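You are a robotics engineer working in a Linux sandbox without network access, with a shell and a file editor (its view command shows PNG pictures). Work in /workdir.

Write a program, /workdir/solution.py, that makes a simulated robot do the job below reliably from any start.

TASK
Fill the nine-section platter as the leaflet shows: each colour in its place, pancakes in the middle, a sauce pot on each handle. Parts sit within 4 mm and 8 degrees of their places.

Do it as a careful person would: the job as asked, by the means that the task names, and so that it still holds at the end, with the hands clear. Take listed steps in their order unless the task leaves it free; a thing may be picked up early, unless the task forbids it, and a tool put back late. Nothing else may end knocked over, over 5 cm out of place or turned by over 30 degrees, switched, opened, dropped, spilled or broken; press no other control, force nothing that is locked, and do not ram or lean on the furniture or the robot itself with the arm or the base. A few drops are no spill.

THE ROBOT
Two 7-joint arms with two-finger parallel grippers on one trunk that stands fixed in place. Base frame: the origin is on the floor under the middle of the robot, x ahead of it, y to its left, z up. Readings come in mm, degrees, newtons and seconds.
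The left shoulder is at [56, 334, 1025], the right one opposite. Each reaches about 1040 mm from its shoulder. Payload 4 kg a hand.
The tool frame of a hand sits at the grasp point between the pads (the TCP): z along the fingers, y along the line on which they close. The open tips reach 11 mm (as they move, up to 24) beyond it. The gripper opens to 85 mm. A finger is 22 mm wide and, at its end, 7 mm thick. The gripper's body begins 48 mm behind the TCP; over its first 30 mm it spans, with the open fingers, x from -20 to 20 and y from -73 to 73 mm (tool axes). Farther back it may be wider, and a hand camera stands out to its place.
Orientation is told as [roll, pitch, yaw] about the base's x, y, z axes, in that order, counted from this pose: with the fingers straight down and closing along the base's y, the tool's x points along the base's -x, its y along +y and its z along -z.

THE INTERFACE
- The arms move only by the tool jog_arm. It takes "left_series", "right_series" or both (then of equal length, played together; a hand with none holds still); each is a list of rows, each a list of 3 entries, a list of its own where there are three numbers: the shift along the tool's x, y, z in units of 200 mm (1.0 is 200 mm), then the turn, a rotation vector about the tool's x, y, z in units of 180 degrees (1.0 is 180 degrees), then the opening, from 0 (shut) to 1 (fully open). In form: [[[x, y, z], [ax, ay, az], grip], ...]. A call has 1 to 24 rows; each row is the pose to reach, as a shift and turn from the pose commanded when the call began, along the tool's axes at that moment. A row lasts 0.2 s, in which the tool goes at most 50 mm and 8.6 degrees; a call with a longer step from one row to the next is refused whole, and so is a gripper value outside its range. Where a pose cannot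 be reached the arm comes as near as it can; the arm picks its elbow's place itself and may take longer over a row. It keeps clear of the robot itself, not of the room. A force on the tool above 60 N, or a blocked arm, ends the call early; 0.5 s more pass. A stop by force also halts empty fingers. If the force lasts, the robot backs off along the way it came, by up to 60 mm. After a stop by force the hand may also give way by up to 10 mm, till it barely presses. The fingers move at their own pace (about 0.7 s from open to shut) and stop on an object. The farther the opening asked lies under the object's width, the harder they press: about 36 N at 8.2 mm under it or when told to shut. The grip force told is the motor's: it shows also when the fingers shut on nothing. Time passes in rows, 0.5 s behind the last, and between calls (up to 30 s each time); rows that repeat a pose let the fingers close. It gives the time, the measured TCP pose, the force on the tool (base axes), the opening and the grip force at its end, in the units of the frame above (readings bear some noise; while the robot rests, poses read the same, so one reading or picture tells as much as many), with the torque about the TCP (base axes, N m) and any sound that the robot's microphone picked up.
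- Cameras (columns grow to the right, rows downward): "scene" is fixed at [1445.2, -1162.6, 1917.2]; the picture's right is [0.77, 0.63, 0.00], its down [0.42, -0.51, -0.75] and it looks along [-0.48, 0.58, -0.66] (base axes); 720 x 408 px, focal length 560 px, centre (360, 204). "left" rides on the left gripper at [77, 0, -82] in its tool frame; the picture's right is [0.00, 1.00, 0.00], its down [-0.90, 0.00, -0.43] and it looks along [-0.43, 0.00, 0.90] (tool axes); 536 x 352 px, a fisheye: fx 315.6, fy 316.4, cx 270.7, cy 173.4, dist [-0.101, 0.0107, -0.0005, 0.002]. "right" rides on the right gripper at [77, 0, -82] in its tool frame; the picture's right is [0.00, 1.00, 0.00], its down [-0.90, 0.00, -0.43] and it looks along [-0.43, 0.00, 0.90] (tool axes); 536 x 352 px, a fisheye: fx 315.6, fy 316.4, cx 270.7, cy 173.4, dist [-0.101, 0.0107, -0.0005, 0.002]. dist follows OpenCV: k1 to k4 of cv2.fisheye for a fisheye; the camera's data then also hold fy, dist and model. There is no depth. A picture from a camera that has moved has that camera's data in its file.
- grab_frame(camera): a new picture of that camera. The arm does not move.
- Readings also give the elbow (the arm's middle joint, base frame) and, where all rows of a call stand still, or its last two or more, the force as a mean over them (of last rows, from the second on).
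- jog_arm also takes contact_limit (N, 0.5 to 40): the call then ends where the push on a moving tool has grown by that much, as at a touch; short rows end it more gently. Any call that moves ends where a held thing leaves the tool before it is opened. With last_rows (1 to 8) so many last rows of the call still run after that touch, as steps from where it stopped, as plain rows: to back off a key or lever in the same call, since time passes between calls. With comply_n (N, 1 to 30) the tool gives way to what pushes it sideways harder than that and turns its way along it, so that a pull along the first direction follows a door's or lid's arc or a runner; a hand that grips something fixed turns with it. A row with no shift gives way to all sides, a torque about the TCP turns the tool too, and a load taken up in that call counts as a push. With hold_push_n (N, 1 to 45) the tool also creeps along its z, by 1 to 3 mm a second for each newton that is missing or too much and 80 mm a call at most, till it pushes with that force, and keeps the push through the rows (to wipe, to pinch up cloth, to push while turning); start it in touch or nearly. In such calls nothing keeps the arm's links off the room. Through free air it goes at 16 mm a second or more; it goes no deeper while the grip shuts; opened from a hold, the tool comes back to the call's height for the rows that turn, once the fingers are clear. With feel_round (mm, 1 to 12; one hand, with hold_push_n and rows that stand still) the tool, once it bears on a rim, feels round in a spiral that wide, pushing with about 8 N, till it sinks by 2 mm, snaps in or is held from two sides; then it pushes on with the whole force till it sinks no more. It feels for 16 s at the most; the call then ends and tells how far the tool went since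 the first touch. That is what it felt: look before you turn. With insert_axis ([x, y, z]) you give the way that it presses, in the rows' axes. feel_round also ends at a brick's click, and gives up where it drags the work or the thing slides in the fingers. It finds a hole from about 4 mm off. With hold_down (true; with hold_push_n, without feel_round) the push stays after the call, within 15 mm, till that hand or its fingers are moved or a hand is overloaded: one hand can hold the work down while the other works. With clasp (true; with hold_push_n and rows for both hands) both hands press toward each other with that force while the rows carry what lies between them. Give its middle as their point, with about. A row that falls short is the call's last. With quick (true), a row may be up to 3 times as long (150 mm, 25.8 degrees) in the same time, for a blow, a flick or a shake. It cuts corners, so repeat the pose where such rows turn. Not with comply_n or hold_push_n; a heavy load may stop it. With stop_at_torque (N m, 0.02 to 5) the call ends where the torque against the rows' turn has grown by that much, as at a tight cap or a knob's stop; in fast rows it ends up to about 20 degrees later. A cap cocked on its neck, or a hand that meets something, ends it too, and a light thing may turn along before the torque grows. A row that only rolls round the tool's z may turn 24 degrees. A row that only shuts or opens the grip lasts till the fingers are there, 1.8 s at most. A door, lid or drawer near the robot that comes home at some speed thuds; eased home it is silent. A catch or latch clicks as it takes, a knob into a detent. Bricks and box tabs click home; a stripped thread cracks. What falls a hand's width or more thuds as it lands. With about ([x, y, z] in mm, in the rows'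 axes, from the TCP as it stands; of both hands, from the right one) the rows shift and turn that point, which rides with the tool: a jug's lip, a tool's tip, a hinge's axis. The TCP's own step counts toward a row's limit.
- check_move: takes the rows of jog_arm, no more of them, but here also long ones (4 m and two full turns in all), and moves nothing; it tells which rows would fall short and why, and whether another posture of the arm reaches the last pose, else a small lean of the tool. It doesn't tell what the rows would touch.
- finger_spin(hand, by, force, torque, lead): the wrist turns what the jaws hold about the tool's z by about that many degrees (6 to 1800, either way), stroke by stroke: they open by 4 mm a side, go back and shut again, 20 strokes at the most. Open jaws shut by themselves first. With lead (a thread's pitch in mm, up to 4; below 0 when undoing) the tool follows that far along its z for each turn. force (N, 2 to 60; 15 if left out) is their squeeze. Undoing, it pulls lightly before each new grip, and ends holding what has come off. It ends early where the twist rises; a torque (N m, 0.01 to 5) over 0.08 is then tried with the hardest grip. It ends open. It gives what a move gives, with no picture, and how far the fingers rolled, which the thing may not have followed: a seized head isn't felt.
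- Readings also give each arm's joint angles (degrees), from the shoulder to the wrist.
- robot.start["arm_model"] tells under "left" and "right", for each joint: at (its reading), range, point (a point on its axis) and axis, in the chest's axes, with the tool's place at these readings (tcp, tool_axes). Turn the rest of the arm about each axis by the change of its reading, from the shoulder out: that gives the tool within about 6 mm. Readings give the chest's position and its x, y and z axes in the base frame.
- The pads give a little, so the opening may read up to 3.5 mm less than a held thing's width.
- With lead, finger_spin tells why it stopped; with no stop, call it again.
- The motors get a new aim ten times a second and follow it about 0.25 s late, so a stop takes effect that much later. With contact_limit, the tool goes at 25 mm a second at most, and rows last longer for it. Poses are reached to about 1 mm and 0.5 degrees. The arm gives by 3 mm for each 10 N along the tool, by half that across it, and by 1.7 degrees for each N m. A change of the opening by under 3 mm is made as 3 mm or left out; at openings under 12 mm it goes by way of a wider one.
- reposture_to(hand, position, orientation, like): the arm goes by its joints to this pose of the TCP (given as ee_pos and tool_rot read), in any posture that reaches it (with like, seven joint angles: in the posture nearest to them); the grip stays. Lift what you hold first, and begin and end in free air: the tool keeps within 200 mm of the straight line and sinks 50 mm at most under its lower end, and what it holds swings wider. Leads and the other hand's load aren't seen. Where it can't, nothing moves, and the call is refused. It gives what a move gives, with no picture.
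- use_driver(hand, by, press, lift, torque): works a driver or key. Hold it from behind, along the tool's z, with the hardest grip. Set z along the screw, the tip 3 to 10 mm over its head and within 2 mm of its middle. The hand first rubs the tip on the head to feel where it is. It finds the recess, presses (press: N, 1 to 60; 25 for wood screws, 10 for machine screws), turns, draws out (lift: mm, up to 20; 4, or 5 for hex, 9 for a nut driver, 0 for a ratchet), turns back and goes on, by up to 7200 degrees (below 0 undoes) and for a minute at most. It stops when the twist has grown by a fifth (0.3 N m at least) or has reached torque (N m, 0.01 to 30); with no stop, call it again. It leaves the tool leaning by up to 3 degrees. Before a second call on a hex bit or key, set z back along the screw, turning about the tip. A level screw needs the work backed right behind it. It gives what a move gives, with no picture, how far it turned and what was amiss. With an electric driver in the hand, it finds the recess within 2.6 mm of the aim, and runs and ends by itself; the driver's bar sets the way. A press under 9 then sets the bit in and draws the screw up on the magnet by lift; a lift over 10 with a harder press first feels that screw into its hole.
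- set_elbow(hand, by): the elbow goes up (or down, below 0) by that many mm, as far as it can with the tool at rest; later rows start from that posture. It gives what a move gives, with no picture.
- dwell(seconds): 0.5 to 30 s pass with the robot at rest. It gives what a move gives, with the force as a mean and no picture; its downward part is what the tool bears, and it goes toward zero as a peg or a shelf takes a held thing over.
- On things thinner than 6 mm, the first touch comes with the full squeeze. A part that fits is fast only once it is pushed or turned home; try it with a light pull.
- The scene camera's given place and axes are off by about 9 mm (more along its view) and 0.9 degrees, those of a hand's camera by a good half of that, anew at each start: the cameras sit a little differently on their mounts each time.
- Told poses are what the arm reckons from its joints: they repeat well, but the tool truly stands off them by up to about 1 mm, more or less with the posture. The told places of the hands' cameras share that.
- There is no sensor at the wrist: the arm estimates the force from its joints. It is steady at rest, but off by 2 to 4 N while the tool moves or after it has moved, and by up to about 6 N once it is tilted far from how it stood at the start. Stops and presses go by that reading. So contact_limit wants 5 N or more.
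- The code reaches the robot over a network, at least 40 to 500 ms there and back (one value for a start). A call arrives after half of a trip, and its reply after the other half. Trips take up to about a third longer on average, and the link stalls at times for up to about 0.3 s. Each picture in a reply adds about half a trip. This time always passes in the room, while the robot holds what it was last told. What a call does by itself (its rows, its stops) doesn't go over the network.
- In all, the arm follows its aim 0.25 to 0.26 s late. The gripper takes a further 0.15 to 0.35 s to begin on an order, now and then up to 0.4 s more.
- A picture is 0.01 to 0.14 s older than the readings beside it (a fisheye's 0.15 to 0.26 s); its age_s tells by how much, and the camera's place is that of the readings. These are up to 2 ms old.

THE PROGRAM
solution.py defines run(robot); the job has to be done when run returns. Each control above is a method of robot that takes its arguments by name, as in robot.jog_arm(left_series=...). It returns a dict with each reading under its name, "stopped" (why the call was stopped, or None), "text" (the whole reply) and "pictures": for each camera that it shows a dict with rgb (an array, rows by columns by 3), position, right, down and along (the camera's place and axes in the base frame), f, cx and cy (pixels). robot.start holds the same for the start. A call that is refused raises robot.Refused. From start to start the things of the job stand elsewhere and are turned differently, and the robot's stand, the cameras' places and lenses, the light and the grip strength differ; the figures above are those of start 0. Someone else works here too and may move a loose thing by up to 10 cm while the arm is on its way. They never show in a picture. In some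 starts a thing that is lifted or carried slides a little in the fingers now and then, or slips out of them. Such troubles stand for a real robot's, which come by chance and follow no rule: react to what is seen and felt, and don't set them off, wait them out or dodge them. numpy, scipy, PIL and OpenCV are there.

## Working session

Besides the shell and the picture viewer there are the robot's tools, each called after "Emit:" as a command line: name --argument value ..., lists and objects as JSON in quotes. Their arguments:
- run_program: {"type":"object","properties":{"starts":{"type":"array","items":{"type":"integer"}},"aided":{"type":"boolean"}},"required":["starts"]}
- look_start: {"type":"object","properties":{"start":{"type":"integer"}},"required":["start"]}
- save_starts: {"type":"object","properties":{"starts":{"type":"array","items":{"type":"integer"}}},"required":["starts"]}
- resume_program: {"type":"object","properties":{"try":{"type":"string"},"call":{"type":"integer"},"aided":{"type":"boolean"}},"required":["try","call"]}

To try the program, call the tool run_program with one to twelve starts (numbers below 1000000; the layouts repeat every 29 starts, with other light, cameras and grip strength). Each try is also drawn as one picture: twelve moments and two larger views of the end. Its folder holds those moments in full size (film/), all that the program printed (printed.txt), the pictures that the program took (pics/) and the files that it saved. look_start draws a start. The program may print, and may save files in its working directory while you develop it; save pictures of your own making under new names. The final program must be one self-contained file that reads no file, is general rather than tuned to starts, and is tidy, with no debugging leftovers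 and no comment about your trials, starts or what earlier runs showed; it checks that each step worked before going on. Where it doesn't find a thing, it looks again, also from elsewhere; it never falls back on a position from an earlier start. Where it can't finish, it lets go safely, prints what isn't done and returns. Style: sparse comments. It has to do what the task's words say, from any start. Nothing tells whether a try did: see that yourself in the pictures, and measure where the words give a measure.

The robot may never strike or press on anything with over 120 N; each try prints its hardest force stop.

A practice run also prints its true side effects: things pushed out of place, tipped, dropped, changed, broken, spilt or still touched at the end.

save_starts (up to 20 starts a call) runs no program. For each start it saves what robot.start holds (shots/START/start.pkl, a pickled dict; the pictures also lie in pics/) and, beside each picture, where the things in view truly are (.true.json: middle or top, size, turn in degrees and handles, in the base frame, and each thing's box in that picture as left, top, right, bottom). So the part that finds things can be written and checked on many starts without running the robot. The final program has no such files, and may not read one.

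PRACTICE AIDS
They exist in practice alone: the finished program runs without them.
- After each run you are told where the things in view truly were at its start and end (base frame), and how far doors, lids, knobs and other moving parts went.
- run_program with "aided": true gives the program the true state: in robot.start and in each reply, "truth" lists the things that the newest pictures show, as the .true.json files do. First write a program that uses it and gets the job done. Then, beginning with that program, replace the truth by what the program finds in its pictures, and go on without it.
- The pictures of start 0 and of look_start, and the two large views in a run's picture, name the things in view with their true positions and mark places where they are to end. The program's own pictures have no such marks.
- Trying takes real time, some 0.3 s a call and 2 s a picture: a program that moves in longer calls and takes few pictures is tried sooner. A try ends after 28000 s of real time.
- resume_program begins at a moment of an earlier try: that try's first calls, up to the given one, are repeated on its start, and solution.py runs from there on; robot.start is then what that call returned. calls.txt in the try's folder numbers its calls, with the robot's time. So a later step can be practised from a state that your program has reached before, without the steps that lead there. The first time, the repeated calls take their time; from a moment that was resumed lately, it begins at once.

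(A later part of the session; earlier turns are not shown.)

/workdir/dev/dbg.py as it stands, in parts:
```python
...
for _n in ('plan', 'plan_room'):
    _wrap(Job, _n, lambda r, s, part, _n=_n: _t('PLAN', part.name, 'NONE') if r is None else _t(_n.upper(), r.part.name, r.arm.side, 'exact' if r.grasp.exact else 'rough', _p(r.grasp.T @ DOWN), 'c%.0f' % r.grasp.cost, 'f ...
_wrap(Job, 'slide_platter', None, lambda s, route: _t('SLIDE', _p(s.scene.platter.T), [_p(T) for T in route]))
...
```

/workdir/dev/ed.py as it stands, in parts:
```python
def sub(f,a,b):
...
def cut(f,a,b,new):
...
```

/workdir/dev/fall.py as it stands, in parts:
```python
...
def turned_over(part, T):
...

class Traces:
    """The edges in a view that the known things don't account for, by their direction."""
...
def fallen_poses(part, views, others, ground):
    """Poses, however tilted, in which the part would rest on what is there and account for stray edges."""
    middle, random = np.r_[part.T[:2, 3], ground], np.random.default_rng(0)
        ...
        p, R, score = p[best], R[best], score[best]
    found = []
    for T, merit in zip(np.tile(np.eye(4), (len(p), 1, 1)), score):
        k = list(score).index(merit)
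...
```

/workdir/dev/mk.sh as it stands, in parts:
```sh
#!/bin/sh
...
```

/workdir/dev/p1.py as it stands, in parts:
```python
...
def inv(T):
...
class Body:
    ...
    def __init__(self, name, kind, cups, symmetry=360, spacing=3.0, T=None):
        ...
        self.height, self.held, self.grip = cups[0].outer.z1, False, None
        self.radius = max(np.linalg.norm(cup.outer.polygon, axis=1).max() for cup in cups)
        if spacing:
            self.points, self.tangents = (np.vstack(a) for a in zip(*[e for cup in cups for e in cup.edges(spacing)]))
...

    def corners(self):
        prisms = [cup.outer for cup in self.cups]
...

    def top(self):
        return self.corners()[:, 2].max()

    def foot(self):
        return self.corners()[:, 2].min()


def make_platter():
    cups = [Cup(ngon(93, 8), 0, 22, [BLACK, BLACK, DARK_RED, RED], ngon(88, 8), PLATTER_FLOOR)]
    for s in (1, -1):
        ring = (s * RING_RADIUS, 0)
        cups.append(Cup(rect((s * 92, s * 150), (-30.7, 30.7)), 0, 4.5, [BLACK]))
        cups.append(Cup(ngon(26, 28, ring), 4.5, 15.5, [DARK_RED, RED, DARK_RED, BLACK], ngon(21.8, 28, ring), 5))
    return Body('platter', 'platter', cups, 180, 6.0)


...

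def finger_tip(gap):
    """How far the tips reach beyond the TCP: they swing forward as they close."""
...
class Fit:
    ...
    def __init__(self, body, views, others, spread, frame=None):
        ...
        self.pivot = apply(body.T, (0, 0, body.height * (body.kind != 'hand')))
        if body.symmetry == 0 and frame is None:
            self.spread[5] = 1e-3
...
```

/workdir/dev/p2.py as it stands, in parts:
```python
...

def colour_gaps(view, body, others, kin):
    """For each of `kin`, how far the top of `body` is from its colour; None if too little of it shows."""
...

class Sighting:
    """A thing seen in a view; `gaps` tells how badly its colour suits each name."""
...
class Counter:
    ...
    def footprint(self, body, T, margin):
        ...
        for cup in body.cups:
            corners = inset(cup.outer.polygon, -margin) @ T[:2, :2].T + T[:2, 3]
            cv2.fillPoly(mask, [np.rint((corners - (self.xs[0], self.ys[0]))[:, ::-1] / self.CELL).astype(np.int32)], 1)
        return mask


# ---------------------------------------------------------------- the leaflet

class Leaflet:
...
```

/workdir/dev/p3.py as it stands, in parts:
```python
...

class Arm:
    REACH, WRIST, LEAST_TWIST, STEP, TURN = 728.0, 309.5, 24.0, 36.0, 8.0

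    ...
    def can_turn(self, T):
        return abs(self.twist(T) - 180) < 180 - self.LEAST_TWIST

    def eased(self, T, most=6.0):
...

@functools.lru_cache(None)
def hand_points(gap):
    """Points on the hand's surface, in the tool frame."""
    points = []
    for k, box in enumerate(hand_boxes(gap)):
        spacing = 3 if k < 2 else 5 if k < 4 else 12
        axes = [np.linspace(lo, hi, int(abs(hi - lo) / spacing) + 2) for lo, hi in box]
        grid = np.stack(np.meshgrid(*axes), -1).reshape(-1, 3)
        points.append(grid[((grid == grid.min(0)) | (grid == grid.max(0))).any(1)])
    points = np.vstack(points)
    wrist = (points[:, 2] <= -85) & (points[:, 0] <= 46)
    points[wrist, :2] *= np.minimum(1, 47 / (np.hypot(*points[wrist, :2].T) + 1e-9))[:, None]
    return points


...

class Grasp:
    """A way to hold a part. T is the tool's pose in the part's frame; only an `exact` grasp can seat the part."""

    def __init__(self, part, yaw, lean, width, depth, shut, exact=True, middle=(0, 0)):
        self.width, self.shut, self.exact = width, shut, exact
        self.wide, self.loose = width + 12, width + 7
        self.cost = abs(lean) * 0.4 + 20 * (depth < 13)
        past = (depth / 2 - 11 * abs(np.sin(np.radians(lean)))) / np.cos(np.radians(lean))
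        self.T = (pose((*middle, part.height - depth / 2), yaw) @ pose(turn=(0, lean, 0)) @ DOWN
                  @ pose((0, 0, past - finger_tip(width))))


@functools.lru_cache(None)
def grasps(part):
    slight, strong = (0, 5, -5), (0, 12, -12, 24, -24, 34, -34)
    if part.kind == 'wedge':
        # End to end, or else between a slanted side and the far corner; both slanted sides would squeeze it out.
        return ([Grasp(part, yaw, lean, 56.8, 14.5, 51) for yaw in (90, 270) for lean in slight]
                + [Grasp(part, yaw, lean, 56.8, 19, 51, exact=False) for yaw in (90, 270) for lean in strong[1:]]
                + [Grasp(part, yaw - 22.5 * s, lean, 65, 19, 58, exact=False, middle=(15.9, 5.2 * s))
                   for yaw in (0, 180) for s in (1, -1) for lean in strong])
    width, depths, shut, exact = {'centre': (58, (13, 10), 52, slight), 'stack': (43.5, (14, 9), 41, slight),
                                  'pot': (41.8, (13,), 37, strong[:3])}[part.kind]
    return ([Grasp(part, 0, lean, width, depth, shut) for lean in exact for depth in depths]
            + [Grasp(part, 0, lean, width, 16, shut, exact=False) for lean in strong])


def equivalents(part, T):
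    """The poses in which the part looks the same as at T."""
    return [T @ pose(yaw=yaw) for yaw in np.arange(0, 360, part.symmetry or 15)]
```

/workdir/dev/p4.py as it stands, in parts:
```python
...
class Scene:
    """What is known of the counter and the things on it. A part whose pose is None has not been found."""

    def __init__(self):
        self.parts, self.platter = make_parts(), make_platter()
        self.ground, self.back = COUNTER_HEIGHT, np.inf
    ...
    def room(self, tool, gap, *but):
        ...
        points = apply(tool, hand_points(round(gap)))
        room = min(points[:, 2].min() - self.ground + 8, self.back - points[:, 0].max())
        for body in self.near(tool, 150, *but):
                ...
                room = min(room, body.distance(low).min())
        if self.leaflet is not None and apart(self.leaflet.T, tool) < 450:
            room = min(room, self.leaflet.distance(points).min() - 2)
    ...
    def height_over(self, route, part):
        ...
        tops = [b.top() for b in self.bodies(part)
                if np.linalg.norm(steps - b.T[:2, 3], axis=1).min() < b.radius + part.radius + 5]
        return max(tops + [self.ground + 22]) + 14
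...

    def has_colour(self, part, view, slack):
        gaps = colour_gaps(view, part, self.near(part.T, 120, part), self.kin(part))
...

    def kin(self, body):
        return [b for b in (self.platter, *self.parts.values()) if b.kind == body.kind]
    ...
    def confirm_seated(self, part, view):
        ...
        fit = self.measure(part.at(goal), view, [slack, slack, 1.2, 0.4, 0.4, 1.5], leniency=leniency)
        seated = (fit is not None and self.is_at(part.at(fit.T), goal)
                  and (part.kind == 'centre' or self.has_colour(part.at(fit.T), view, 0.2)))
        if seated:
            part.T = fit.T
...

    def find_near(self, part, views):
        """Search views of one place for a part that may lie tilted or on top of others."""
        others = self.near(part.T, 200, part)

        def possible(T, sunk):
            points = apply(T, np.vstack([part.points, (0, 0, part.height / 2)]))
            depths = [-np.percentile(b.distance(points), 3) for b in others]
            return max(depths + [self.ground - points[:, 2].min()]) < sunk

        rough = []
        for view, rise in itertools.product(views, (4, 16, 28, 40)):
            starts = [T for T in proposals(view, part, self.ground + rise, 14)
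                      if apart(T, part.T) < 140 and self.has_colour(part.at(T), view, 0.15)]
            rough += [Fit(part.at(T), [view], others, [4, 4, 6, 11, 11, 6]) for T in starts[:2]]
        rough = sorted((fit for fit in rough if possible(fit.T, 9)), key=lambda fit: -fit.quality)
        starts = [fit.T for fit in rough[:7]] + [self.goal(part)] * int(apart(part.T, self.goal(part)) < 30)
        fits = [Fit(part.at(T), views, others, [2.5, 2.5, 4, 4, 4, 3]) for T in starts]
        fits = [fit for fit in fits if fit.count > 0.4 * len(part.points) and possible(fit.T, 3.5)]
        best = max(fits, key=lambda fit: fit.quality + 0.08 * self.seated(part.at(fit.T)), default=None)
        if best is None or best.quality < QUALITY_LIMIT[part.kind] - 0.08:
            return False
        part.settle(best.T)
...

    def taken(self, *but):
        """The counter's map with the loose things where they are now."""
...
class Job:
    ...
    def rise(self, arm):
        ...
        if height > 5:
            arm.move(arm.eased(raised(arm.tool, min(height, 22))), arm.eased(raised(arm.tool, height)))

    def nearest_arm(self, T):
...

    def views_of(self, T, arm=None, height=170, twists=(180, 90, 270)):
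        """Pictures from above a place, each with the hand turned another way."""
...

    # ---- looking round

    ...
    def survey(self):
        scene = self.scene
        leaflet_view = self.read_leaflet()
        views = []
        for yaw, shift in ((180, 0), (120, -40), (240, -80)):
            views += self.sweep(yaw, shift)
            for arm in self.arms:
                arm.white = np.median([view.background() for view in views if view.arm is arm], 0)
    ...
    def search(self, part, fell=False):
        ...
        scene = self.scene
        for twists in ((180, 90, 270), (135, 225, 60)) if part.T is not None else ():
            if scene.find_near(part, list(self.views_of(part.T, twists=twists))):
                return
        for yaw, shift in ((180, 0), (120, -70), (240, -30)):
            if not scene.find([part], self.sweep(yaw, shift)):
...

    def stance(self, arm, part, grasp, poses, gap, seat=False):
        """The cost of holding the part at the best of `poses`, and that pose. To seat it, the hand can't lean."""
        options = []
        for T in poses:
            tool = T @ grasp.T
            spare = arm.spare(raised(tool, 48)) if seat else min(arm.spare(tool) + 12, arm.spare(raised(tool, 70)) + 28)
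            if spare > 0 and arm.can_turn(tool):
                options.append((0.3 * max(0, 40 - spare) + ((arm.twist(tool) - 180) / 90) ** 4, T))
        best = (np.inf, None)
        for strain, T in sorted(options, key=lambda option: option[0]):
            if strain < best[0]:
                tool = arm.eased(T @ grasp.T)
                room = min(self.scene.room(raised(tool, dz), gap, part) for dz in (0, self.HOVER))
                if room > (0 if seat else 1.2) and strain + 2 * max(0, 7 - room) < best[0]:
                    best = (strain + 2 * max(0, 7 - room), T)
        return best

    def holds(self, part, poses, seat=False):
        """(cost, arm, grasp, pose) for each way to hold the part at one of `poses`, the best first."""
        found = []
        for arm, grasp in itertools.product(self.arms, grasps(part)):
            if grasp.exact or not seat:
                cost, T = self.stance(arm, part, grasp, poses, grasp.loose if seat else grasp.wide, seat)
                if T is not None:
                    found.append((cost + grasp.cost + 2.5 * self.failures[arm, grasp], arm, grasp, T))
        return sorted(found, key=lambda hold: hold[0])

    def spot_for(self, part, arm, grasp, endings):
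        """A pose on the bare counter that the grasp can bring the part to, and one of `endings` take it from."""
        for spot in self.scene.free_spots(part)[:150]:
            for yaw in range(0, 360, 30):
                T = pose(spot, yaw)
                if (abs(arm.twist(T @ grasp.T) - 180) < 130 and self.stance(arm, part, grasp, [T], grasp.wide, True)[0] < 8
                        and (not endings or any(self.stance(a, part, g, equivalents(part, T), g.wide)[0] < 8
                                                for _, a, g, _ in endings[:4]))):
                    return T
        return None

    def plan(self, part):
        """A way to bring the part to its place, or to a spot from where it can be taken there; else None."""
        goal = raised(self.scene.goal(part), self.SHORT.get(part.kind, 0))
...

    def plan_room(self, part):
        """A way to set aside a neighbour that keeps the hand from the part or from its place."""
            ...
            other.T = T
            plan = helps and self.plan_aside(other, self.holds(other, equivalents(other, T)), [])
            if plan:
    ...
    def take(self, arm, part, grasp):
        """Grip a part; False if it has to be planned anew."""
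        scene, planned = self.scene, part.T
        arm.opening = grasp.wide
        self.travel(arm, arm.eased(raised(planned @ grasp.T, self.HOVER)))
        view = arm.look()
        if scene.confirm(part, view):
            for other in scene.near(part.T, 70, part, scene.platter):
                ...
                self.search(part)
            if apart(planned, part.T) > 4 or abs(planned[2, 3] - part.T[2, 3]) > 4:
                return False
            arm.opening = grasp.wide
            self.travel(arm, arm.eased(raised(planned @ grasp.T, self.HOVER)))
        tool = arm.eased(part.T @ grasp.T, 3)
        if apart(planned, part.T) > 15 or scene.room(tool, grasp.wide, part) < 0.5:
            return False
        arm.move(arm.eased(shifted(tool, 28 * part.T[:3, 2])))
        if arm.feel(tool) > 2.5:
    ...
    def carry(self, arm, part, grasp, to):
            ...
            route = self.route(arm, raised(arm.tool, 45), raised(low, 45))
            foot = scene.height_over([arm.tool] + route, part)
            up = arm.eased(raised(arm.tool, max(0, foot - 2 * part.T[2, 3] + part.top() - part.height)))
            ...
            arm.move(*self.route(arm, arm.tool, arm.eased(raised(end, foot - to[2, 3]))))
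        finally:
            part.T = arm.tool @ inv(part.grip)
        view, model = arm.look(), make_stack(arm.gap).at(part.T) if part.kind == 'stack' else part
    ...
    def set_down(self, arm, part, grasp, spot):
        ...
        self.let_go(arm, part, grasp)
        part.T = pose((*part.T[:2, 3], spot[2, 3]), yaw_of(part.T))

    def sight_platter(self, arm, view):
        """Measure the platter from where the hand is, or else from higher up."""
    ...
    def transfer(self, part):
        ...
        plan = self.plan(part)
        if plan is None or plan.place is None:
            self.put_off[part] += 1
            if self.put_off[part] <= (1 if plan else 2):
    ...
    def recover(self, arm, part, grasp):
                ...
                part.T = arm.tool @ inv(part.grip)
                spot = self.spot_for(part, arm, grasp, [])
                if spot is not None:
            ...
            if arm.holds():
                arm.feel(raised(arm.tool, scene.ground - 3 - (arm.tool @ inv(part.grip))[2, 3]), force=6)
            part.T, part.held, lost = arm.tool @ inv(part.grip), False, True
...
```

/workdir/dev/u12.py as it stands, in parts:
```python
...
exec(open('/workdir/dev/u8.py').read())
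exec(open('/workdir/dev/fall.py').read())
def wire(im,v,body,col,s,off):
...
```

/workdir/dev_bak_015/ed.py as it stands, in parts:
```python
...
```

View /workdir/v/a.png

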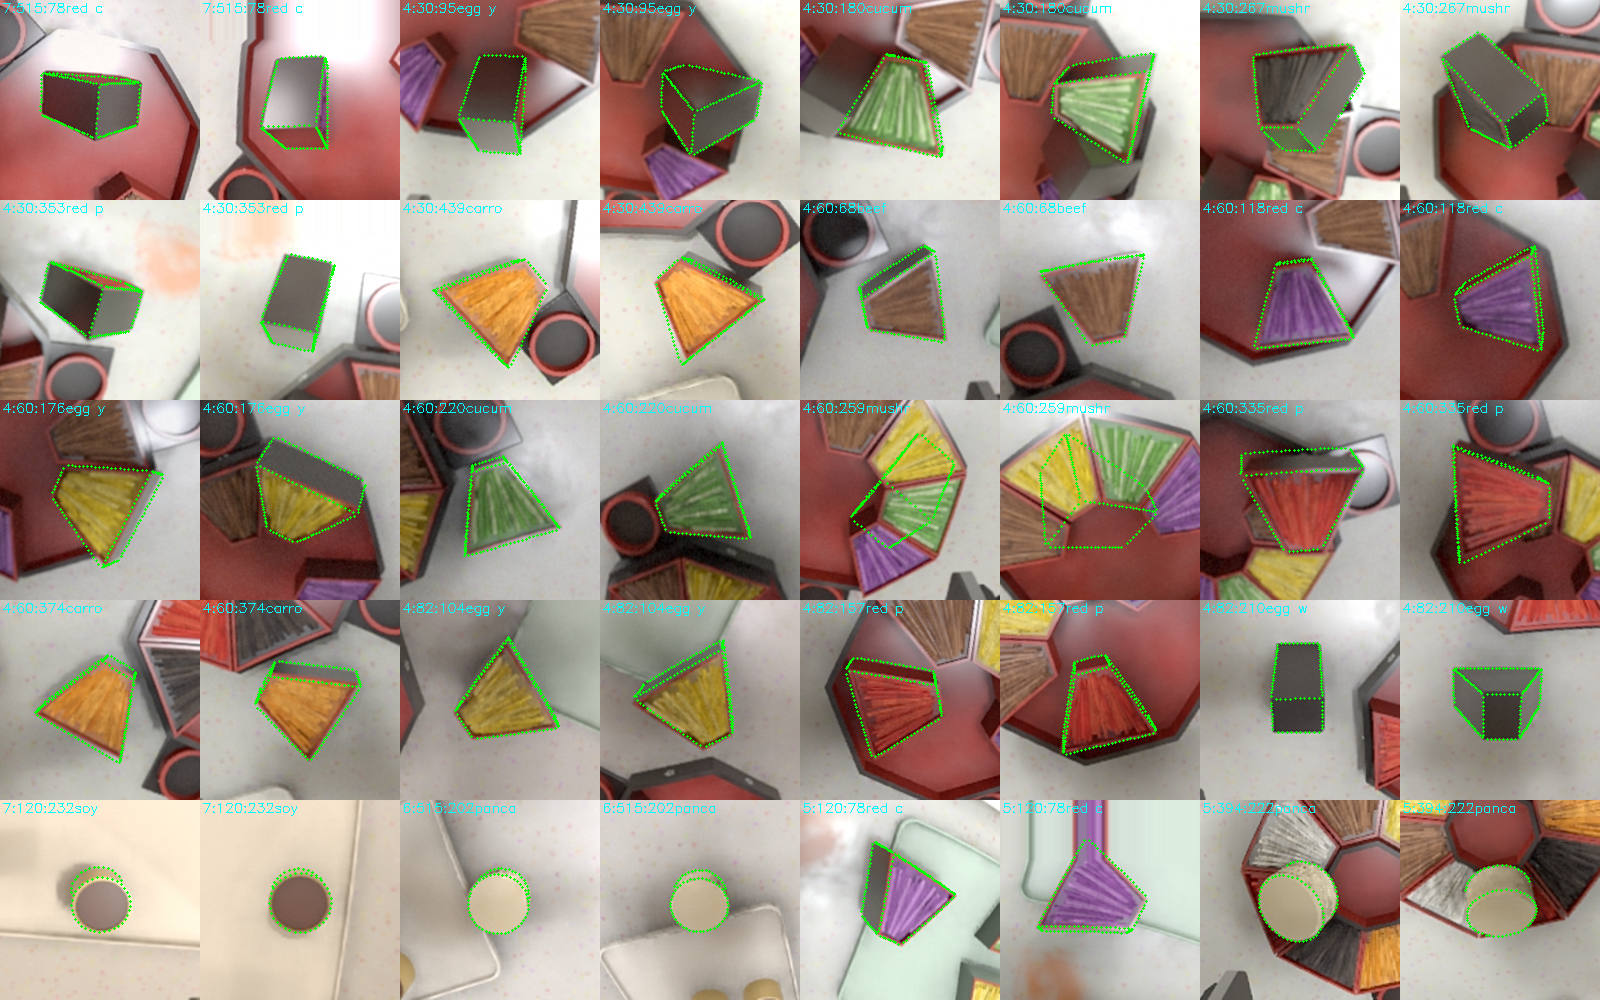

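```bash
cd /workdir; cat > dev/u13.py <<'E'
exec(open('/workdir/dev/u12.py').read())
ims=[]; store={}
for a in sys.argv[1:]:
    R,c=getcase(a); s=scene_of(R,c); part=s.parts[c['name']]; views=[R.view(n) for n in c['ns']]; others=s.near(part.T,200,part)
    F=fallen_poses(part,views,others,s.ground); store[a]=F
    T=F[0][0]
    if T[2,2]<0: T=turned_over(part,T)
    cup=part.cups[0]; out=[]
    for nm,U in (('A',T),('B',turned_over(part,T))):
        for v in views:
            d=v.camera()[:3,3]-apply(U,(0,0,part.height)); cos=d@U[:3,2]/np.linalg.norm(d)
            if cos<0.1: continue
            pts=apply(U,np.vstack([outline(cup.outer.polygon*k,part.height-1,1.5)[0] for k in (0.3,0.45,0.6)])); uv=v.project(pts)
            o,r=v.rays(uv); sh=v.inside(uv)&(cast(others+[v.hand],o,r)[0]>np.linalg.norm(pts-o,axis=1))
            if sh.mean()<0.4: continue
            col=log_colour(v.sample(uv[sh,None])[:,0]*v.balance()); m=np.median(col,0)
            out.append('%s c%.1f t%.2f b%.2f g%.3f'%(nm,cos,colour_gap(m,cup.colours[3]),colour_gap(m,cup.colours[0]),np.median(np.abs(np.diff(col.mean(1))))))
    print(a,c['name'][:8],'%.2f t%.0f'%(F[0][1],tilt_of(T)),' | '.join(out))
pickle.dump(store,open('/tmp/fallen.pkl','wb'))
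E
python3 dev/u13.py 7:515:78 7:515:86 4:30:95 4:30:104 4:30:180 4:30:267 4:30:274 4:30:353 4:30:360 4:30:480 4:60:176 4:60:267 4:60:335 4:82:210 7:120:232 4:60:460 4:82:436 5:363:236 5:120:279 5:394:326
```

```text
7:515:78 red cabb 0.48 t88 A c0.1 t0.20 b0.39 g0.029
7:515:86 red cabb 0.49 t89 A c0.2 t0.28 b0.37 g0.052
4:30:95 egg yolk 0.40 t90 B c0.4 t0.97 b0.40 g0.013
4:30:104 egg yolk 0.38 t89 B c0.3 t0.92 b0.43 g0.011 | B c0.4 t0.98 b0.40 g0.011
4:30:180 cucumber 0.36 t16 A c1.0 t0.17 b0.41 g0.053 | A c0.8 t0.11 b0.46 g0.041 | A c1.0 t0.11 b0.46 g0.069
4:30:267 mushroom 0.42 t53 A c0.7 t0.27 b0.17 g0.027 | A c0.3 t0.23 b0.13 g0.016 | A c0.6 t0.36 b0.26 g0.037
4:30:274 mushroom 0.40 t54 A c0.5 t0.23 b0.13 g0.018 | A c0.7 t0.35 b0.25 g0.034 | A c0.2 t0.17 b0.08 g0.014
4:30:353 red pepp 0.40 t87 A c0.1 t0.88 b0.55 g0.018
4:30:360 red pepp 0.45 t89 A c0.1 t0.27 b0.59 g0.020 | B c0.1 t0.81 b0.38 g0.006
4:30:480 egg whit 0.41 t40 A c0.4 t0.03 b0.73 g0.021 | A c0.4 t0.23 b0.52 g0.031 | A c0.7 t0.13 b0.62 g0.031
4:60:176 egg yolk 0.27 t29 A c0.9 t0.20 b0.86 g0.048 | A c0.6 t0.27 b0.91 g0.034 | A c0.9 t0.31 b0.91 g0.054
4:60:267 mushroom 0.05 t83 A c0.3 t0.81 b0.85 g0.036 | A c0.5 t0.72 b0.77 g0.053
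4:60:335 red pepp 0.29 t13 A c0.8 t0.09 b0.89 g0.043 | A c1.0 t0.04 b0.80 g0.047 | A c0.8 t0.10 b0.88 g0.040
4:82:210 egg whit 0.50 t89 A c0.3 t0.57 b0.17 g0.007 | B c0.2 t0.37 b0.39 g0.032
7:120:232 soy 0.46 t2 A c0.9 t0.28 b0.43 g0.008 | A c1.0 t0.04 b0.43 g0.007 | A c0.9 t0.61 b0.56 g0.004
4:60:460 eight-si 0.19 t1 A c0.9 t0.33 b0.57 g0.020 | A c0.9 t0.34 b0.67 g0.022 | A c0.9 t0.88 b0.66 g0.022
4:82:436 red pepp 0.39 t87 A c0.4 t0.84 b0.08 g0.008 | A c0.6 t0.86 b0.14 g0.011
5:363:236 mustard 0.47 t3 A c0.9 t0.06 b0.25 g0.018 | A c0.9 t0.20 b0.45 g0.018 | A c1.0 t0.61 b0.47 g0.010
5:120:279 mustard 0.27 t22 A c0.5 t0.24 b0.40 g0.007 | A c0.4 t0.22 b0.44 g0.007
5:394:326 eight-si 0.06 t4 A c1.0 t0.81 b0.67 g0.098 | A c0.9 t0.75 b0.88 g0.070 | A c0.9 t0.80 b0.72 g0.052
```

```bash
cd /workdir; cat > /tmp/e5.py <<'E'
import sys; sys.path.insert(0,'/workdir/dev')
from ed import *
# ---- p1
cut('p1',"    def corners(self):","def make_platter",
'''    def top(self):
        return apply(self.T, self.corners)[:, 2].max()

    def foot(self):
        return apply(self.T, self.corners)[:, 2].min()

    def extent(self):
        return np.linalg.norm(self.corners @ self.T[:2, :3].T, axis=1).max()

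    def turned_over(self):
        """The body filling the same room with its top and bottom changed round."""
        return self.at(self.T @ pose((0, 0, self.height + self.cups[0].outer.z0), turn=(180, 0, 0)))


''')
sub('p1',"        self.radius = max(np.linalg.norm(cup.outer.polygon, axis=1).max() for cup in cups)\n",
"""        self.corners = np.array([(*xy, z) for cup in cups for xy in cup.outer.polygon for z in (0, cup.outer.z1)])
        self.radius = np.linalg.norm(self.corners[:, :2], axis=1).max()
""")
sub('p1',"if body.symmetry == 0 and frame is None:","if body.symmetry == 0 and frame is None and tilt_of(body.T) < 30:")
sub('p1',"def finger_tip(gap):",'''@functools.lru_cache(None)
def rests(part):
    """How a part can lie on level ground, in groups by how far it is from upright."""
    def lying_on(normal):
        T = pose(turn=Rotation.align_vectors([(0, 0, -1)], [normal])[0].as_rotvec(degrees=True))
        return shifted(T, (*(-T[:2, 2] * part.height / 2), -part.at(T).foot()))

    sideways, farther = [(1, 0, 0), (-1, 0, 0)], [(0, 0, 1)]
    if part.kind == 'wedge':
        sideways, farther = part.cups[0].outer.normals[[0, 2]], farther + [(1, 0, 0)]
    return [[lying_on(normal) for normal in group] for group in ([(0, 0, -1)], sideways, farther)]


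def finger_tip(gap):''')
# ---- p2
sub('p2',"""            corners = inset(cup.outer.polygon, -margin) @ T[:2, :2].T + T[:2, 3]
            cv2.fillPoly(mask, [np.rint((corners - (self.xs[0], self.ys[0]))[:, ::-1] / self.CELL).astype(np.int32)], 1)
""","""            corners = apply(T, [(*xy, z) for xy in inset(cup.outer.polygon, -margin) for z in (0, cup.outer.z1)])
            cells = np.rint((corners[:, [1, 0]] - (self.ys[0], self.xs[0])) / self.CELL).astype(np.int32)
            cv2.fillPoly(mask, [cv2.convexHull(cells)], 1)
""")
cut('p2',"def colour_gaps(view","class Sighting",
'''def top_colours(view, body, others, spacing):
    """Log colours on rings round the middle of a body's top; None if too little of it shows."""
    cup = body.cups[0]
    top = cup.outer if cup.inner is None else cup.inner
    flat = np.vstack([outline(top.polygon * k, body.height - 1, spacing)[0] for k in (0.3, 0.5, 0.7)])
    points = apply(body.T, flat)
    uv = view.project(points)
    origin, rays = view.rays(uv)
    shown = view.inside(uv) & (cast(others + [view.hand], origin, rays)[0] > np.linalg.norm(points - origin, axis=1))
    return log_colour(view.sample(uv[shown, None])[:, 0] * view.balance()) if shown.mean() >= 0.4 else None


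def colour_gaps(view, body, others, kin):
    """For each of `kin`, how far the top of `body` is from its colour; None if too little of it shows."""
    colours = top_colours(view, body, others, 4)
    if colours is None:
        return None
    grain = 10 * np.abs(np.diff(colours.mean(1))).mean() if body.kind in ('pot', 'stack') else 0
    return {k.name: colour_gap(np.median(colours, 0), k.cups[0].colours[3]) + grain for k in kin}


''')
src=open('/workdir/dev/fall.py').read()
tr=src[src.index('class Traces'):src.index("    found = []\n    for T, merit")]
tr+='''    found = {}
    for position, turn, merit in zip(p, R, score):
        T = np.vstack([np.c_[turn, position - turn @ core], (0, 0, 0, 1)])
        if all(np.abs(outer.planes(apply(inv(other) @ T, local + core)).max(1)).mean() > 1.5 for other in found.values()):
            found[merit] = T
    return found


def right_way_up(part, views, others):
    """The part as it is or turned over, by which end looks more like its top: filled, and with shreds in a wedge."""
    def evidence(body):
        total = 0.1 * body.T[2, 2]
        for view in views if body.kind != 'stack' else ():
            sight = view.camera()[:3, 3] - apply(body.T, (0, 0, body.height))
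            facing, colours = sight @ body.T[:3, 2] / np.linalg.norm(sight), top_colours(view, body, others, 1.5)
            if facing > 0.18 and colours is not None:
                bottom, top = (colour_gap(np.median(colours, 0), body.cups[0].colours[k]) for k in (0, 3))
                grain = np.median(np.abs(np.diff(colours.mean(1)))) - 0.016 if body.kind == 'wedge' else 0
                total += facing * (np.clip(bottom - top, -0.3, 0.3) + np.clip(30 * grain, -0.4, 0.4))
        return total

    return max(part, part.turned_over(), key=evidence)


'''
tr=tr.replace('"""Poses, however tilted, in which the part would rest on what is there and account for stray edges."""','"""Poses, however tilted, in which the part would rest on what is there, by how well they account for stray edges."""')
sub('p2',"# ---------------------------------------------------------------- the leaflet\n","# ---------------------------------------------------------------- finding what fell\n\n"+tr+"# ---------------------------------------------------------------- the leaflet\n")
# ---- p3
cut('p3',"class Grasp:","def equivalents",
'''class Grasp:
    """A way to hold a part. T is the tool's pose in the part's frame; only an `exact` grasp can seat the part.

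    The fingers close along the y of `frame` and lean about it, and their tips reach `past` its origin.
    """

    def __init__(self, frame, lean, past, width, shut, cost=0.0, exact=False):
        self.width, self.shut, self.cost, self.exact = width, shut, cost, exact
        self.wide, self.loose = width + 12, width + 7
        self.T = frame @ pose(turn=(0, lean, 0)) @ DOWN @ pose((0, 0, past - finger_tip(width)))


GRIPS = {'wedge': (56.8, 51), 'centre': (58, 52), 'stack': (43.5, 41), 'pot': (41.8, 37)}  # width, opening to ask


@functools.lru_cache(None)
def top_grasps(part):
    def grasp(yaw, lean, depth, exact, middle=(0, 0), grip=GRIPS[part.kind]):
        past = (depth / 2 - 11 * abs(np.sin(np.radians(lean)))) / np.cos(np.radians(lean))
        frame = pose((*middle, part.height - depth / 2), yaw)
        return Grasp(frame, lean, past, *grip, 0.4 * abs(lean) + 20 * (depth < 13), exact)

    slight, strong = (0, 5, -5), (0, 12, -12, 24, -24, 34, -34)
    if part.kind == 'wedge':
        # End to end, or else between a slanted side and the far corner; both slanted sides would squeeze it out.
        return ([grasp(yaw, lean, 14.5, True) for yaw in (90, 270) for lean in slight]
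                + [grasp(yaw, lean, 19, False) for yaw in (90, 270) for lean in strong[1:]]
                + [grasp(yaw - 22.5 * s, lean, 19, False, (15.9, 5.2 * s), (65, 58))
                   for yaw in (0, 180) for s in (1, -1) for lean in strong])
    depths = {'centre': (13, 10), 'stack': (14, 9), 'pot': (13,)}[part.kind]
    return ([grasp(0, lean, depth, True) for lean in (strong[:3] if part.kind == 'pot' else slight) for depth in depths]
            + [grasp(0, lean, 16, False) for lean in strong])


@functools.lru_cache(None)
def all_round_grasps(part):
    """Grasps for a part that has toppled. A wedge can also be taken by its top and bottom, near a corner."""
    leans, middle = np.arange(0, 360, 7.5), part.height / 2 + 1
    if part.kind != 'wedge':
        return [Grasp(pose((0, 0, middle)), lean, 2, *GRIPS[part.kind]) for lean in leans]
    return ([Grasp(pose((0, y, middle), yaw), lean, 1, *GRIPS['wedge'])
             for y in (6, -6) for yaw in (90, 270) for lean in leans]
            + [Grasp(pose((x, y, middle), turn=(roll, 0, 0)), lean, 7, 33, 26, 4)
               for x, y in ((16, 16), (16, -16), (-13, 0)) for roll in (90, -90) for lean in leans[::2]])


''')
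sub('p3',"class Arm:\n",'''def backed_off(tool, by):
    """The pose from which open fingers come down past what they are to grip."""
    way = np.array([0, 0, 1]) - tool[2, 1] * tool[:3, 1]
    return shifted(tool, by * way / np.linalg.norm(way))


def too_flat(tool):
    return tilt_of(tool @ DOWN) > 58


class Arm:
''')
sub('p3',"""        return abs(self.twist(T) - 180) < 180 - self.LEAST_TWIST
""","""        return abs(self.twist(T) - 180) < 180 - self.LEAST_TWIST - max(0, tilt_of(T @ DOWN) - 35)

    def can_bend(self, T):
        return T[:3, 2] @ heading(self.azimuth(T)) > -0.57
""")
# ---- p4
cut('p4',"        room = min(points[:, 2].min() - self.ground + 8","        if self.leaflet is not None",
'''        above = points[:, 2] - self.ground - self.TRAY_RIM * (hand_points(round(gap))[:, 2] < -45)
        room = min(above.min(), self.back - points[:, 0].max())
        for body in self.near(tool, 150, *but):
            away = np.hypot(*(points - body.T[:3, 3]).T[:2])
            low = points[(points[:, 2] < body.top() + 10) & (away < body.extent() + 12)]
            if len(low):
                room = min(room, body.distance(low).min())
''')
sub('p4','''has not been found."""

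    def __init__''','''has not been found."""
    TRAY_RIM = 12.0

    def __init__''')
sub('p4',"< b.radius + part.radius + 5]","< b.extent() + part.extent() + 5]")
cut('p4',"    def find_near(self, part, views):","    def taken(self",
'''    def find_near(self, part, views):
        """Search views of one place for a part that may lie anyhow, also on top of others."""
        others, found = self.near(part.T, 200, part), []
        poses = fallen_poses(part, views, others, self.ground)
        for merit in sorted(poses)[-4:]:
            if merit > max(0.15, max(poses) - 0.08):
                body = right_way_up(part.at(poses[merit]), views, others)
                for _ in range(2):
                    fit = Fit(body, views, others, [2.5, 2.5, 3, 4, 4, 4])
                    body.T = fit.T
                found.append((fit.quality + merit, fit))
        goal = part.at(self.goal(part))
        if apart(part.T, goal.T) < 50 and any(self.has_colour(goal, view) for view in views):
            fit = Fit(goal, views, others, [2, 2, 1.5, 0.5, 0.5, 2])
            found.append((fit.quality + 0.2, fit))
        found = [(score, fit) for score, fit in found if fit.quality > QUALITY_LIMIT[part.kind] - 0.17]
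        if found:
            part.settle(max(found, key=lambda option: option[0])[1].T)
        return bool(found)

''')
cut('p4',"    def has_colour(self","    def kin(",
'''    def has_colour(self, part, view):
        if part.kind == 'centre':
            return True
        gaps = colour_gaps(view, part, self.near(part.T, 120, part), self.kin(part))
        return gaps is not None and gaps[part.name] < min(min(gaps.values()) + 0.2, COLOUR_LIMIT[part.kind])

''')
sub('p4',"""        seated = (fit is not None and self.is_at(part.at(fit.T), goal)
                  and (part.kind == 'centre' or self.has_colour(part.at(fit.T), view, 0.2)))
""","""        seated = fit is not None and self.is_at(part.at(fit.T), goal) and self.has_colour(part.at(fit.T), view)
""")
sub('p4',"""            arm.move(arm.eased(raised(arm.tool, min(height, 22))), arm.eased(raised(arm.tool, height)))
""","""            clear = backed_off(arm.tool, min(height, 22 + 80 * abs(arm.tool[2, 1])))
            arm.move(arm.eased(clear), arm.eased(raised(clear, height + arm.tool[2, 3] - clear[2, 3])))
""")
cut('p4',"    def views_of(","    # ---- looking round",
'''    def views_of(self, T, arm=None, height=170, twists=(180, 90, 270), aside=0):
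        """Pictures from above a place, each with the hand turned another way and moved `aside` to its camera's side."""
        arm = arm or self.nearest_arm(T)
        out = T[:3, 3] - arm.shoulder
        azimuth, distance = np.degrees(np.arctan2(out[1], out[0])), np.clip(np.hypot(*out[:2]), 380, 660 - aside / 2)
        p = arm.shoulder * (1, 1, 0) + distance * heading(azimuth) + (0, 0, self.scene.ground + height)
        arm.opening = 85.0
        for yaw in azimuth + np.array(twists):
            poses = (arm.eased(hand_pose(p - aside * heading(yaw) + by, yaw))
                     for by in ((0, 0, 0), (-30, 50, 0), (-90, 90, 0)))
            tool = next((tool for tool in poses if self.scene.room(tool, 85) > 8), None)
            if tool is not None:
                self.travel(arm, tool)
                yield arm.look()

''')
cut('p4',"        for twists in ((180, 90, 270), (135, 225, 60))","        for yaw, shift in ((180, 0), (120, -70), (240, -30))",
'''        for height, twists in ((160, (60, 180, 300)), (210, (240, 120, 35))) if part.T is not None else ():
            if scene.find_near(part, list(self.views_of(part.T, None, height, twists, 35))):
                if tilt_of(part.T) > 45:
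                    # Seen from both ends, it shows which is its top.
                    axis = np.degrees(np.arctan2(part.T[1, 2], part.T[0, 2])) - self.nearest_arm(part.T).azimuth(part.T)
                    twists = np.sort(np.clip((axis + np.array([0, 90, 180, 270])) % 360, 35, 325))
                    scene.find_near(part, list(self.views_of(part.T, None, 140, twists, 50)))
                return
''')
cut('p4',"    def stance(self","    def plan_room(",
'''    def stance(self, arm, part, grasp, poses, gap, seat=False):
        """The cost of holding the part at the best of `poses`, and that pose. To seat it, the hand can't be eased."""
        options = []
        for T in poses:
            tool = T @ grasp.T
            spare = arm.spare(raised(tool, 48)) if seat else min(arm.spare(tool) + 12, arm.spare(raised(tool, 70)) + 28)
            if spare > 0 and not too_flat(tool) and arm.can_turn(tool) and arm.can_bend(tool):
                options.append((0.3 * max(0, 40 - spare) + ((arm.twist(tool) - 180) / 90) ** 4 + 8 * tool[2, 1] ** 2, T))
        best = (np.inf, None)
        for strain, T in sorted(options, key=lambda option: option[0]):
            if strain < best[0]:
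                tool = arm.eased(T @ grasp.T)
                room = min(self.scene.room(backed_off(tool, by), gap, part) for by in (0, 25, self.HOVER))
                if room > (0 if seat else 1.2) and strain + 2 * max(0, 7 - room) < best[0]:
                    best = (strain + 2 * max(0, 7 - room), T)
        return best

    def holds(self, part, T, grasps, seat=False):
        """(cost, arm, grasp, pose) for each way to hold the part at T, the best first."""
        found, poses = [], equivalents(part, T)
        for arm, grasp in itertools.product(self.arms, grasps):
            cost, best = self.stance(arm, part, grasp, poses, grasp.loose if seat else grasp.wide, seat)
            if best is not None:
                lean = 0.1 * tilt_of(best @ grasp.T @ DOWN)
                found.append((cost + lean + grasp.cost + 2.5 * self.failures[arm, grasp], arm, grasp, best))
        return sorted(found, key=lambda hold: hold[0])

    def spot_for(self, part, arm, grasp, ways_to_lie, next_holds=()):
        """A pose on the bare counter that the grasp can bring the part to, and one of `next_holds` take it from."""
        ways_to_lie = [rest for rest in ways_to_lie if not too_flat(rest @ grasp.T)]
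        for spot, yaw, rest in itertools.product(self.scene.free_spots(part)[:150], range(0, 360, 30), ways_to_lie):
            T = pose(spot, yaw) @ rest
            if (abs(arm.twist(T @ grasp.T) - 180) < 130 and self.stance(arm, part, grasp, [T], grasp.wide, True)[0] < 11
                    and (not next_holds or any(self.stance(a, part, g, equivalents(part, T), g.wide)[0] < 11
                                               for a, g in next_holds))):
                return T
        return None

    def plan(self, part):
        """A way to bring the part to its place, or to a spot from where it can be taken there; else None."""
        goal = raised(self.scene.goal(part), self.SHORT.get(part.kind, 0))
        picks = self.holds(part, part.T, top_grasps(part))
        endings = self.holds(part, goal, [grasp for grasp in top_grasps(part) if grasp.exact], seat=True)
        direct = [(a + b, arm, grasp, start, end) for a, arm, grasp, start in picks
                  for b, other, same, end in endings if other is arm and same is grasp]
        if direct:
            _, arm, grasp, start, end = min(direct, key=lambda option: option[0])
            return Plan(arm, part, grasp, start, inv(self.scene.platter.T) @ end, None)
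        plan = endings and self.plan_aside(part, picks, rests(part)[0], [ending[1:3] for ending in endings[:4]])
        return plan or (self.plan_righting(part) if tilt_of(part.T) > 10 else None)

    def plan_aside(self, part, picks, ways_to_lie, next_holds=()):
        picks = [pick for pick in picks if not all(too_flat(rest @ pick[2].T) for rest in ways_to_lie)]
        for _, arm, grasp, start in picks[:6]:
            spot = self.spot_for(part, arm, grasp, ways_to_lie, next_holds)
            if spot is not None:
                return Plan(arm, part, grasp, start, None, spot)
        return None

    def plan_righting(self, part):
        """A way to set a toppled part down upright, or else lying so that the next grip brings it nearer to that."""
        picks, next_holds = self.holds(part, part.T, all_round_grasps(part)), []
        for ways_to_lie in rests(part):
            plan = self.plan_aside(part, picks, ways_to_lie, next_holds)
            if plan:
                return plan
            next_holds = [(arm, grasp) for arm in self.arms for grasp in all_round_grasps(part)
                          if not all(too_flat(rest @ grasp.T) for rest in ways_to_lie)]
        return None

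''')
sub('p4',"self.plan_aside(other, self.holds(other, equivalents(other, T)), [])","self.plan_aside(other, self.holds(other, T, top_grasps(other)), rests(other)[0])")
sub('p4',"""        scene, planned = self.scene, part.T
        arm.opening = grasp.wide
        self.travel(arm, arm.eased(raised(planned @ grasp.T, self.HOVER)))
""","""        scene, planned = self.scene, part.T
        hover = arm.eased(backed_off(planned @ grasp.T, self.HOVER + 30 * (tilt_of(planned) > 30)))
        arm.opening = grasp.wide
        self.travel(arm, hover)
""")
sub('p4',"""            if apart(planned, part.T) > 4 or abs(planned[2, 3] - part.T[2, 3]) > 4:
                return False
            arm.opening = grasp.wide
            self.travel(arm, arm.eased(raised(planned @ grasp.T, self.HOVER)))
""","""            if np.abs(part.distance(apply(planned, part.corners))).max() > 6 or planned[:3, 2] @ part.T[:3, 2] < 0.98:
                return False
            part.T = min(equivalents(part, part.T), key=lambda T: np.linalg.norm(rotvec(inv(planned) @ T)))
            arm.opening = grasp.wide
            self.travel(arm, hover)
""")
sub('p4',"arm.move(arm.eased(shifted(tool, 28 * part.T[:3, 2])))","arm.move(arm.eased(backed_off(tool, 28 + 20 * (tilt_of(planned) > 30))))")
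cut('p4',"            foot = scene.height_over(","        finally:\n            part.T = arm.tool @ inv(part.grip)",
'''            foot = scene.height_over([arm.tool] + route, part) + 30 * (to[:3, 2] @ part.T[:3, 2] < 0.8 or to[2, 2] < 0.8)
            up = arm.eased(raised(arm.tool, max(0, foot - part.foot())))
            if arm.off(up) > 4 and arm.feel(up, force=15) > 4:
                raise Trouble(f'{part.name}: it did not come up')
            arm.move(*self.route(arm, arm.tool, arm.eased(raised(end, foot - part.at(to).foot()))))
''')
sub('p4',"""        part.T = pose((*part.T[:2, 3], spot[2, 3]), yaw_of(part.T))

    def sight""","""        part.T = shifted(spot, (part.T[:3, 3] - spot[:3, 3]) * (1, 1, 0))

    def sight""")
sub('p4',"""        if plan is None or plan.place is None:
""","""        if (plan is None or plan.place is None) and not scene.rides(part):
""")
sub('p4',"spot = self.spot_for(part, arm, grasp, [])","spot = self.spot_for(part, arm, grasp, sum(rests(part), []))")
sub('p4',"scene.ground - 3 - (arm.tool @ inv(part.grip))[2, 3])","scene.ground - 3 - part.at(arm.tool @ inv(part.grip)).foot())")
sub('p4',"""        scene = self.scene
        for kind in ('wedge', 'centre', 'stack', 'pot'):
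            waiting""","""        scene = self.scene
        for part in filter(scene.rides, scene.parts.values()):
            if not scene.seated(part) and self.tries[part.name] >= self.TRIES:
                raise Stuck(f'{part.name}: it lies in the way')
        for kind in ('wedge', 'centre', 'stack', 'pot'):
            waiting""")
sub('dbg',"'c%.0f' % r.grasp.cost,","'c%.0f w%.0f' % (r.grasp.cost, r.grasp.width),")
E
python3 /tmp/e5.py; dev/mk.sh 2>/dev/null; cat > dev/u14.py <<'E'
exec(open('/workdir/dev/u12.py').read().replace("exec(open('/workdir/dev/fall.py').read())",""))
ims=[]
for a in sys.argv[1:]:
    R,c=getcase(a); s=scene_of(R,c); part=s.parts[c['name']]; views=[R.view(n) for n in c['ns']]; T0=part.T
    log=[]; _F=Fit.__init__
    def g(self,*a,**k): _F(self,*a,**k); log.append('%.2f'%self.quality)
    Fit.__init__=g; t=time.time(); ok=s.find_near(part,views); Fit.__init__=_F
    print(a,c['name'][:8],ok,_p(part.T),'seated' if s.seated(part) else '',*log[1::2],log[-1:],'%.0fs'%(time.time()-t))
    for v in views[:2]:
        im,sc,off=crop(v,part.T); wire(im,v,part,(0,255,0) if ok else (0,0,255),sc,off); cv2.putText(im,a+c['name'][:5],(2,12),0,0.45,(255,255,0),1); ims.append(im)
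grid(ims,8,'/workdir/v/a.png')
E
python3 dev/u14.py 7:515:78 7:515:86 4:30:95 4:30:180 4:30:267 4:30:360 4:30:480 4:60:176 4:60:267 4:60:335 4:82:210 7:120:232 4:60:460 4:82:436 5:363:236 5:120:279 5:394:326 5:394:222 5:272:196 5:272:330
```

```text
1938 solution.py
7:515:78 red cabb True (628.1 -12.9 877.4|41.1 t89.9)  0.75 0.75 0.75 ['0.75'] 7s
7:515:86 red cabb True (628.3 -12.9 877.5|41.2 t89.8)  0.77 0.77 ['0.26'] 7s
4:30:95 egg yolk True (538.6 -61.3 883.5|-114.9 t89.7)  0.49 0.70 0.70 ['0.70'] 6s
4:30:180 cucumber True (535.3 -68.2 864.9|-157.5 t23.1)  0.76 0.76 0.77 0.76 ['0.31'] 6s
4:30:267 mushroom True (621.2 -49.9 885.5|25.6 t51.3)  0.75 0.74 0.75 ['0.75'] 7s
4:30:360 red pepp True (668.3 -102.2 871.8|125.8 t89.6)  0.82 0.83 ['0.83'] 7s
4:30:480 egg whit True (608.6 35.3 871.5|-84.0 t34.9)  0.84 0.83 0.84 0.84 ['0.84'] 7s
4:60:176 egg yolk True (563.0 -61.4 864.6|-85.4 t22.9)  0.45 0.43 0.42 0.76 ['0.40'] 7s
4:60:267 mushroom False (569.4 4.0 905.3|78.8 t0.3)  [] 6s
4:60:335 red pepp True (625.0 -33.2 888.5|29.5 t0.0)  0.75 0.75 0.64 0.65 ['0.65'] 7s
4:82:210 egg whit True (600.0 186.4 878.7|76.9 t89.9)  0.79 0.79 0.79 ['0.79'] 7s
7:120:232 soy True (633.0 337.5 853.8|-127.4 t0.0)  0.85 0.86 ['0.86'] 5s
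4:60:460 eight-si True (581.2 38.1 888.9|-129.0 t0.0)  0.83 ['0.44'] 6s
4:82:436 red pepp True (607.2 192.1 878.9|81.5 t91.2)  0.89 ['0.51'] 7s
5:363:236 mustard True (661.2 239.6 852.2|-37.4 t0.0)  0.70 0.71 ['0.71'] 7s
5:120:279 mustard True (646.3 214.0 857.0|-112.7 t22.1)  0.55 0.45 0.66 ['0.66'] 6s
5:394:326 eight-si True (568.0 35.4 855.4|165.0 t0.0) seated ['0.70'] 6s
5:394:222 pancakes True (585.5 75.3 894.9|-118.0 t16.5)  0.59 0.60 0.88 ['0.36'] 6s
5:272:196 cucumber True (500.3 35.5 853.6|178.9 t0.0) seated 0.28 0.51 0.58 0.53 ['0.64'] 6s
5:272:330 cucumber True (630.5 98.2 853.4|177.3 t0.0) seated ['0.64'] 5s
```

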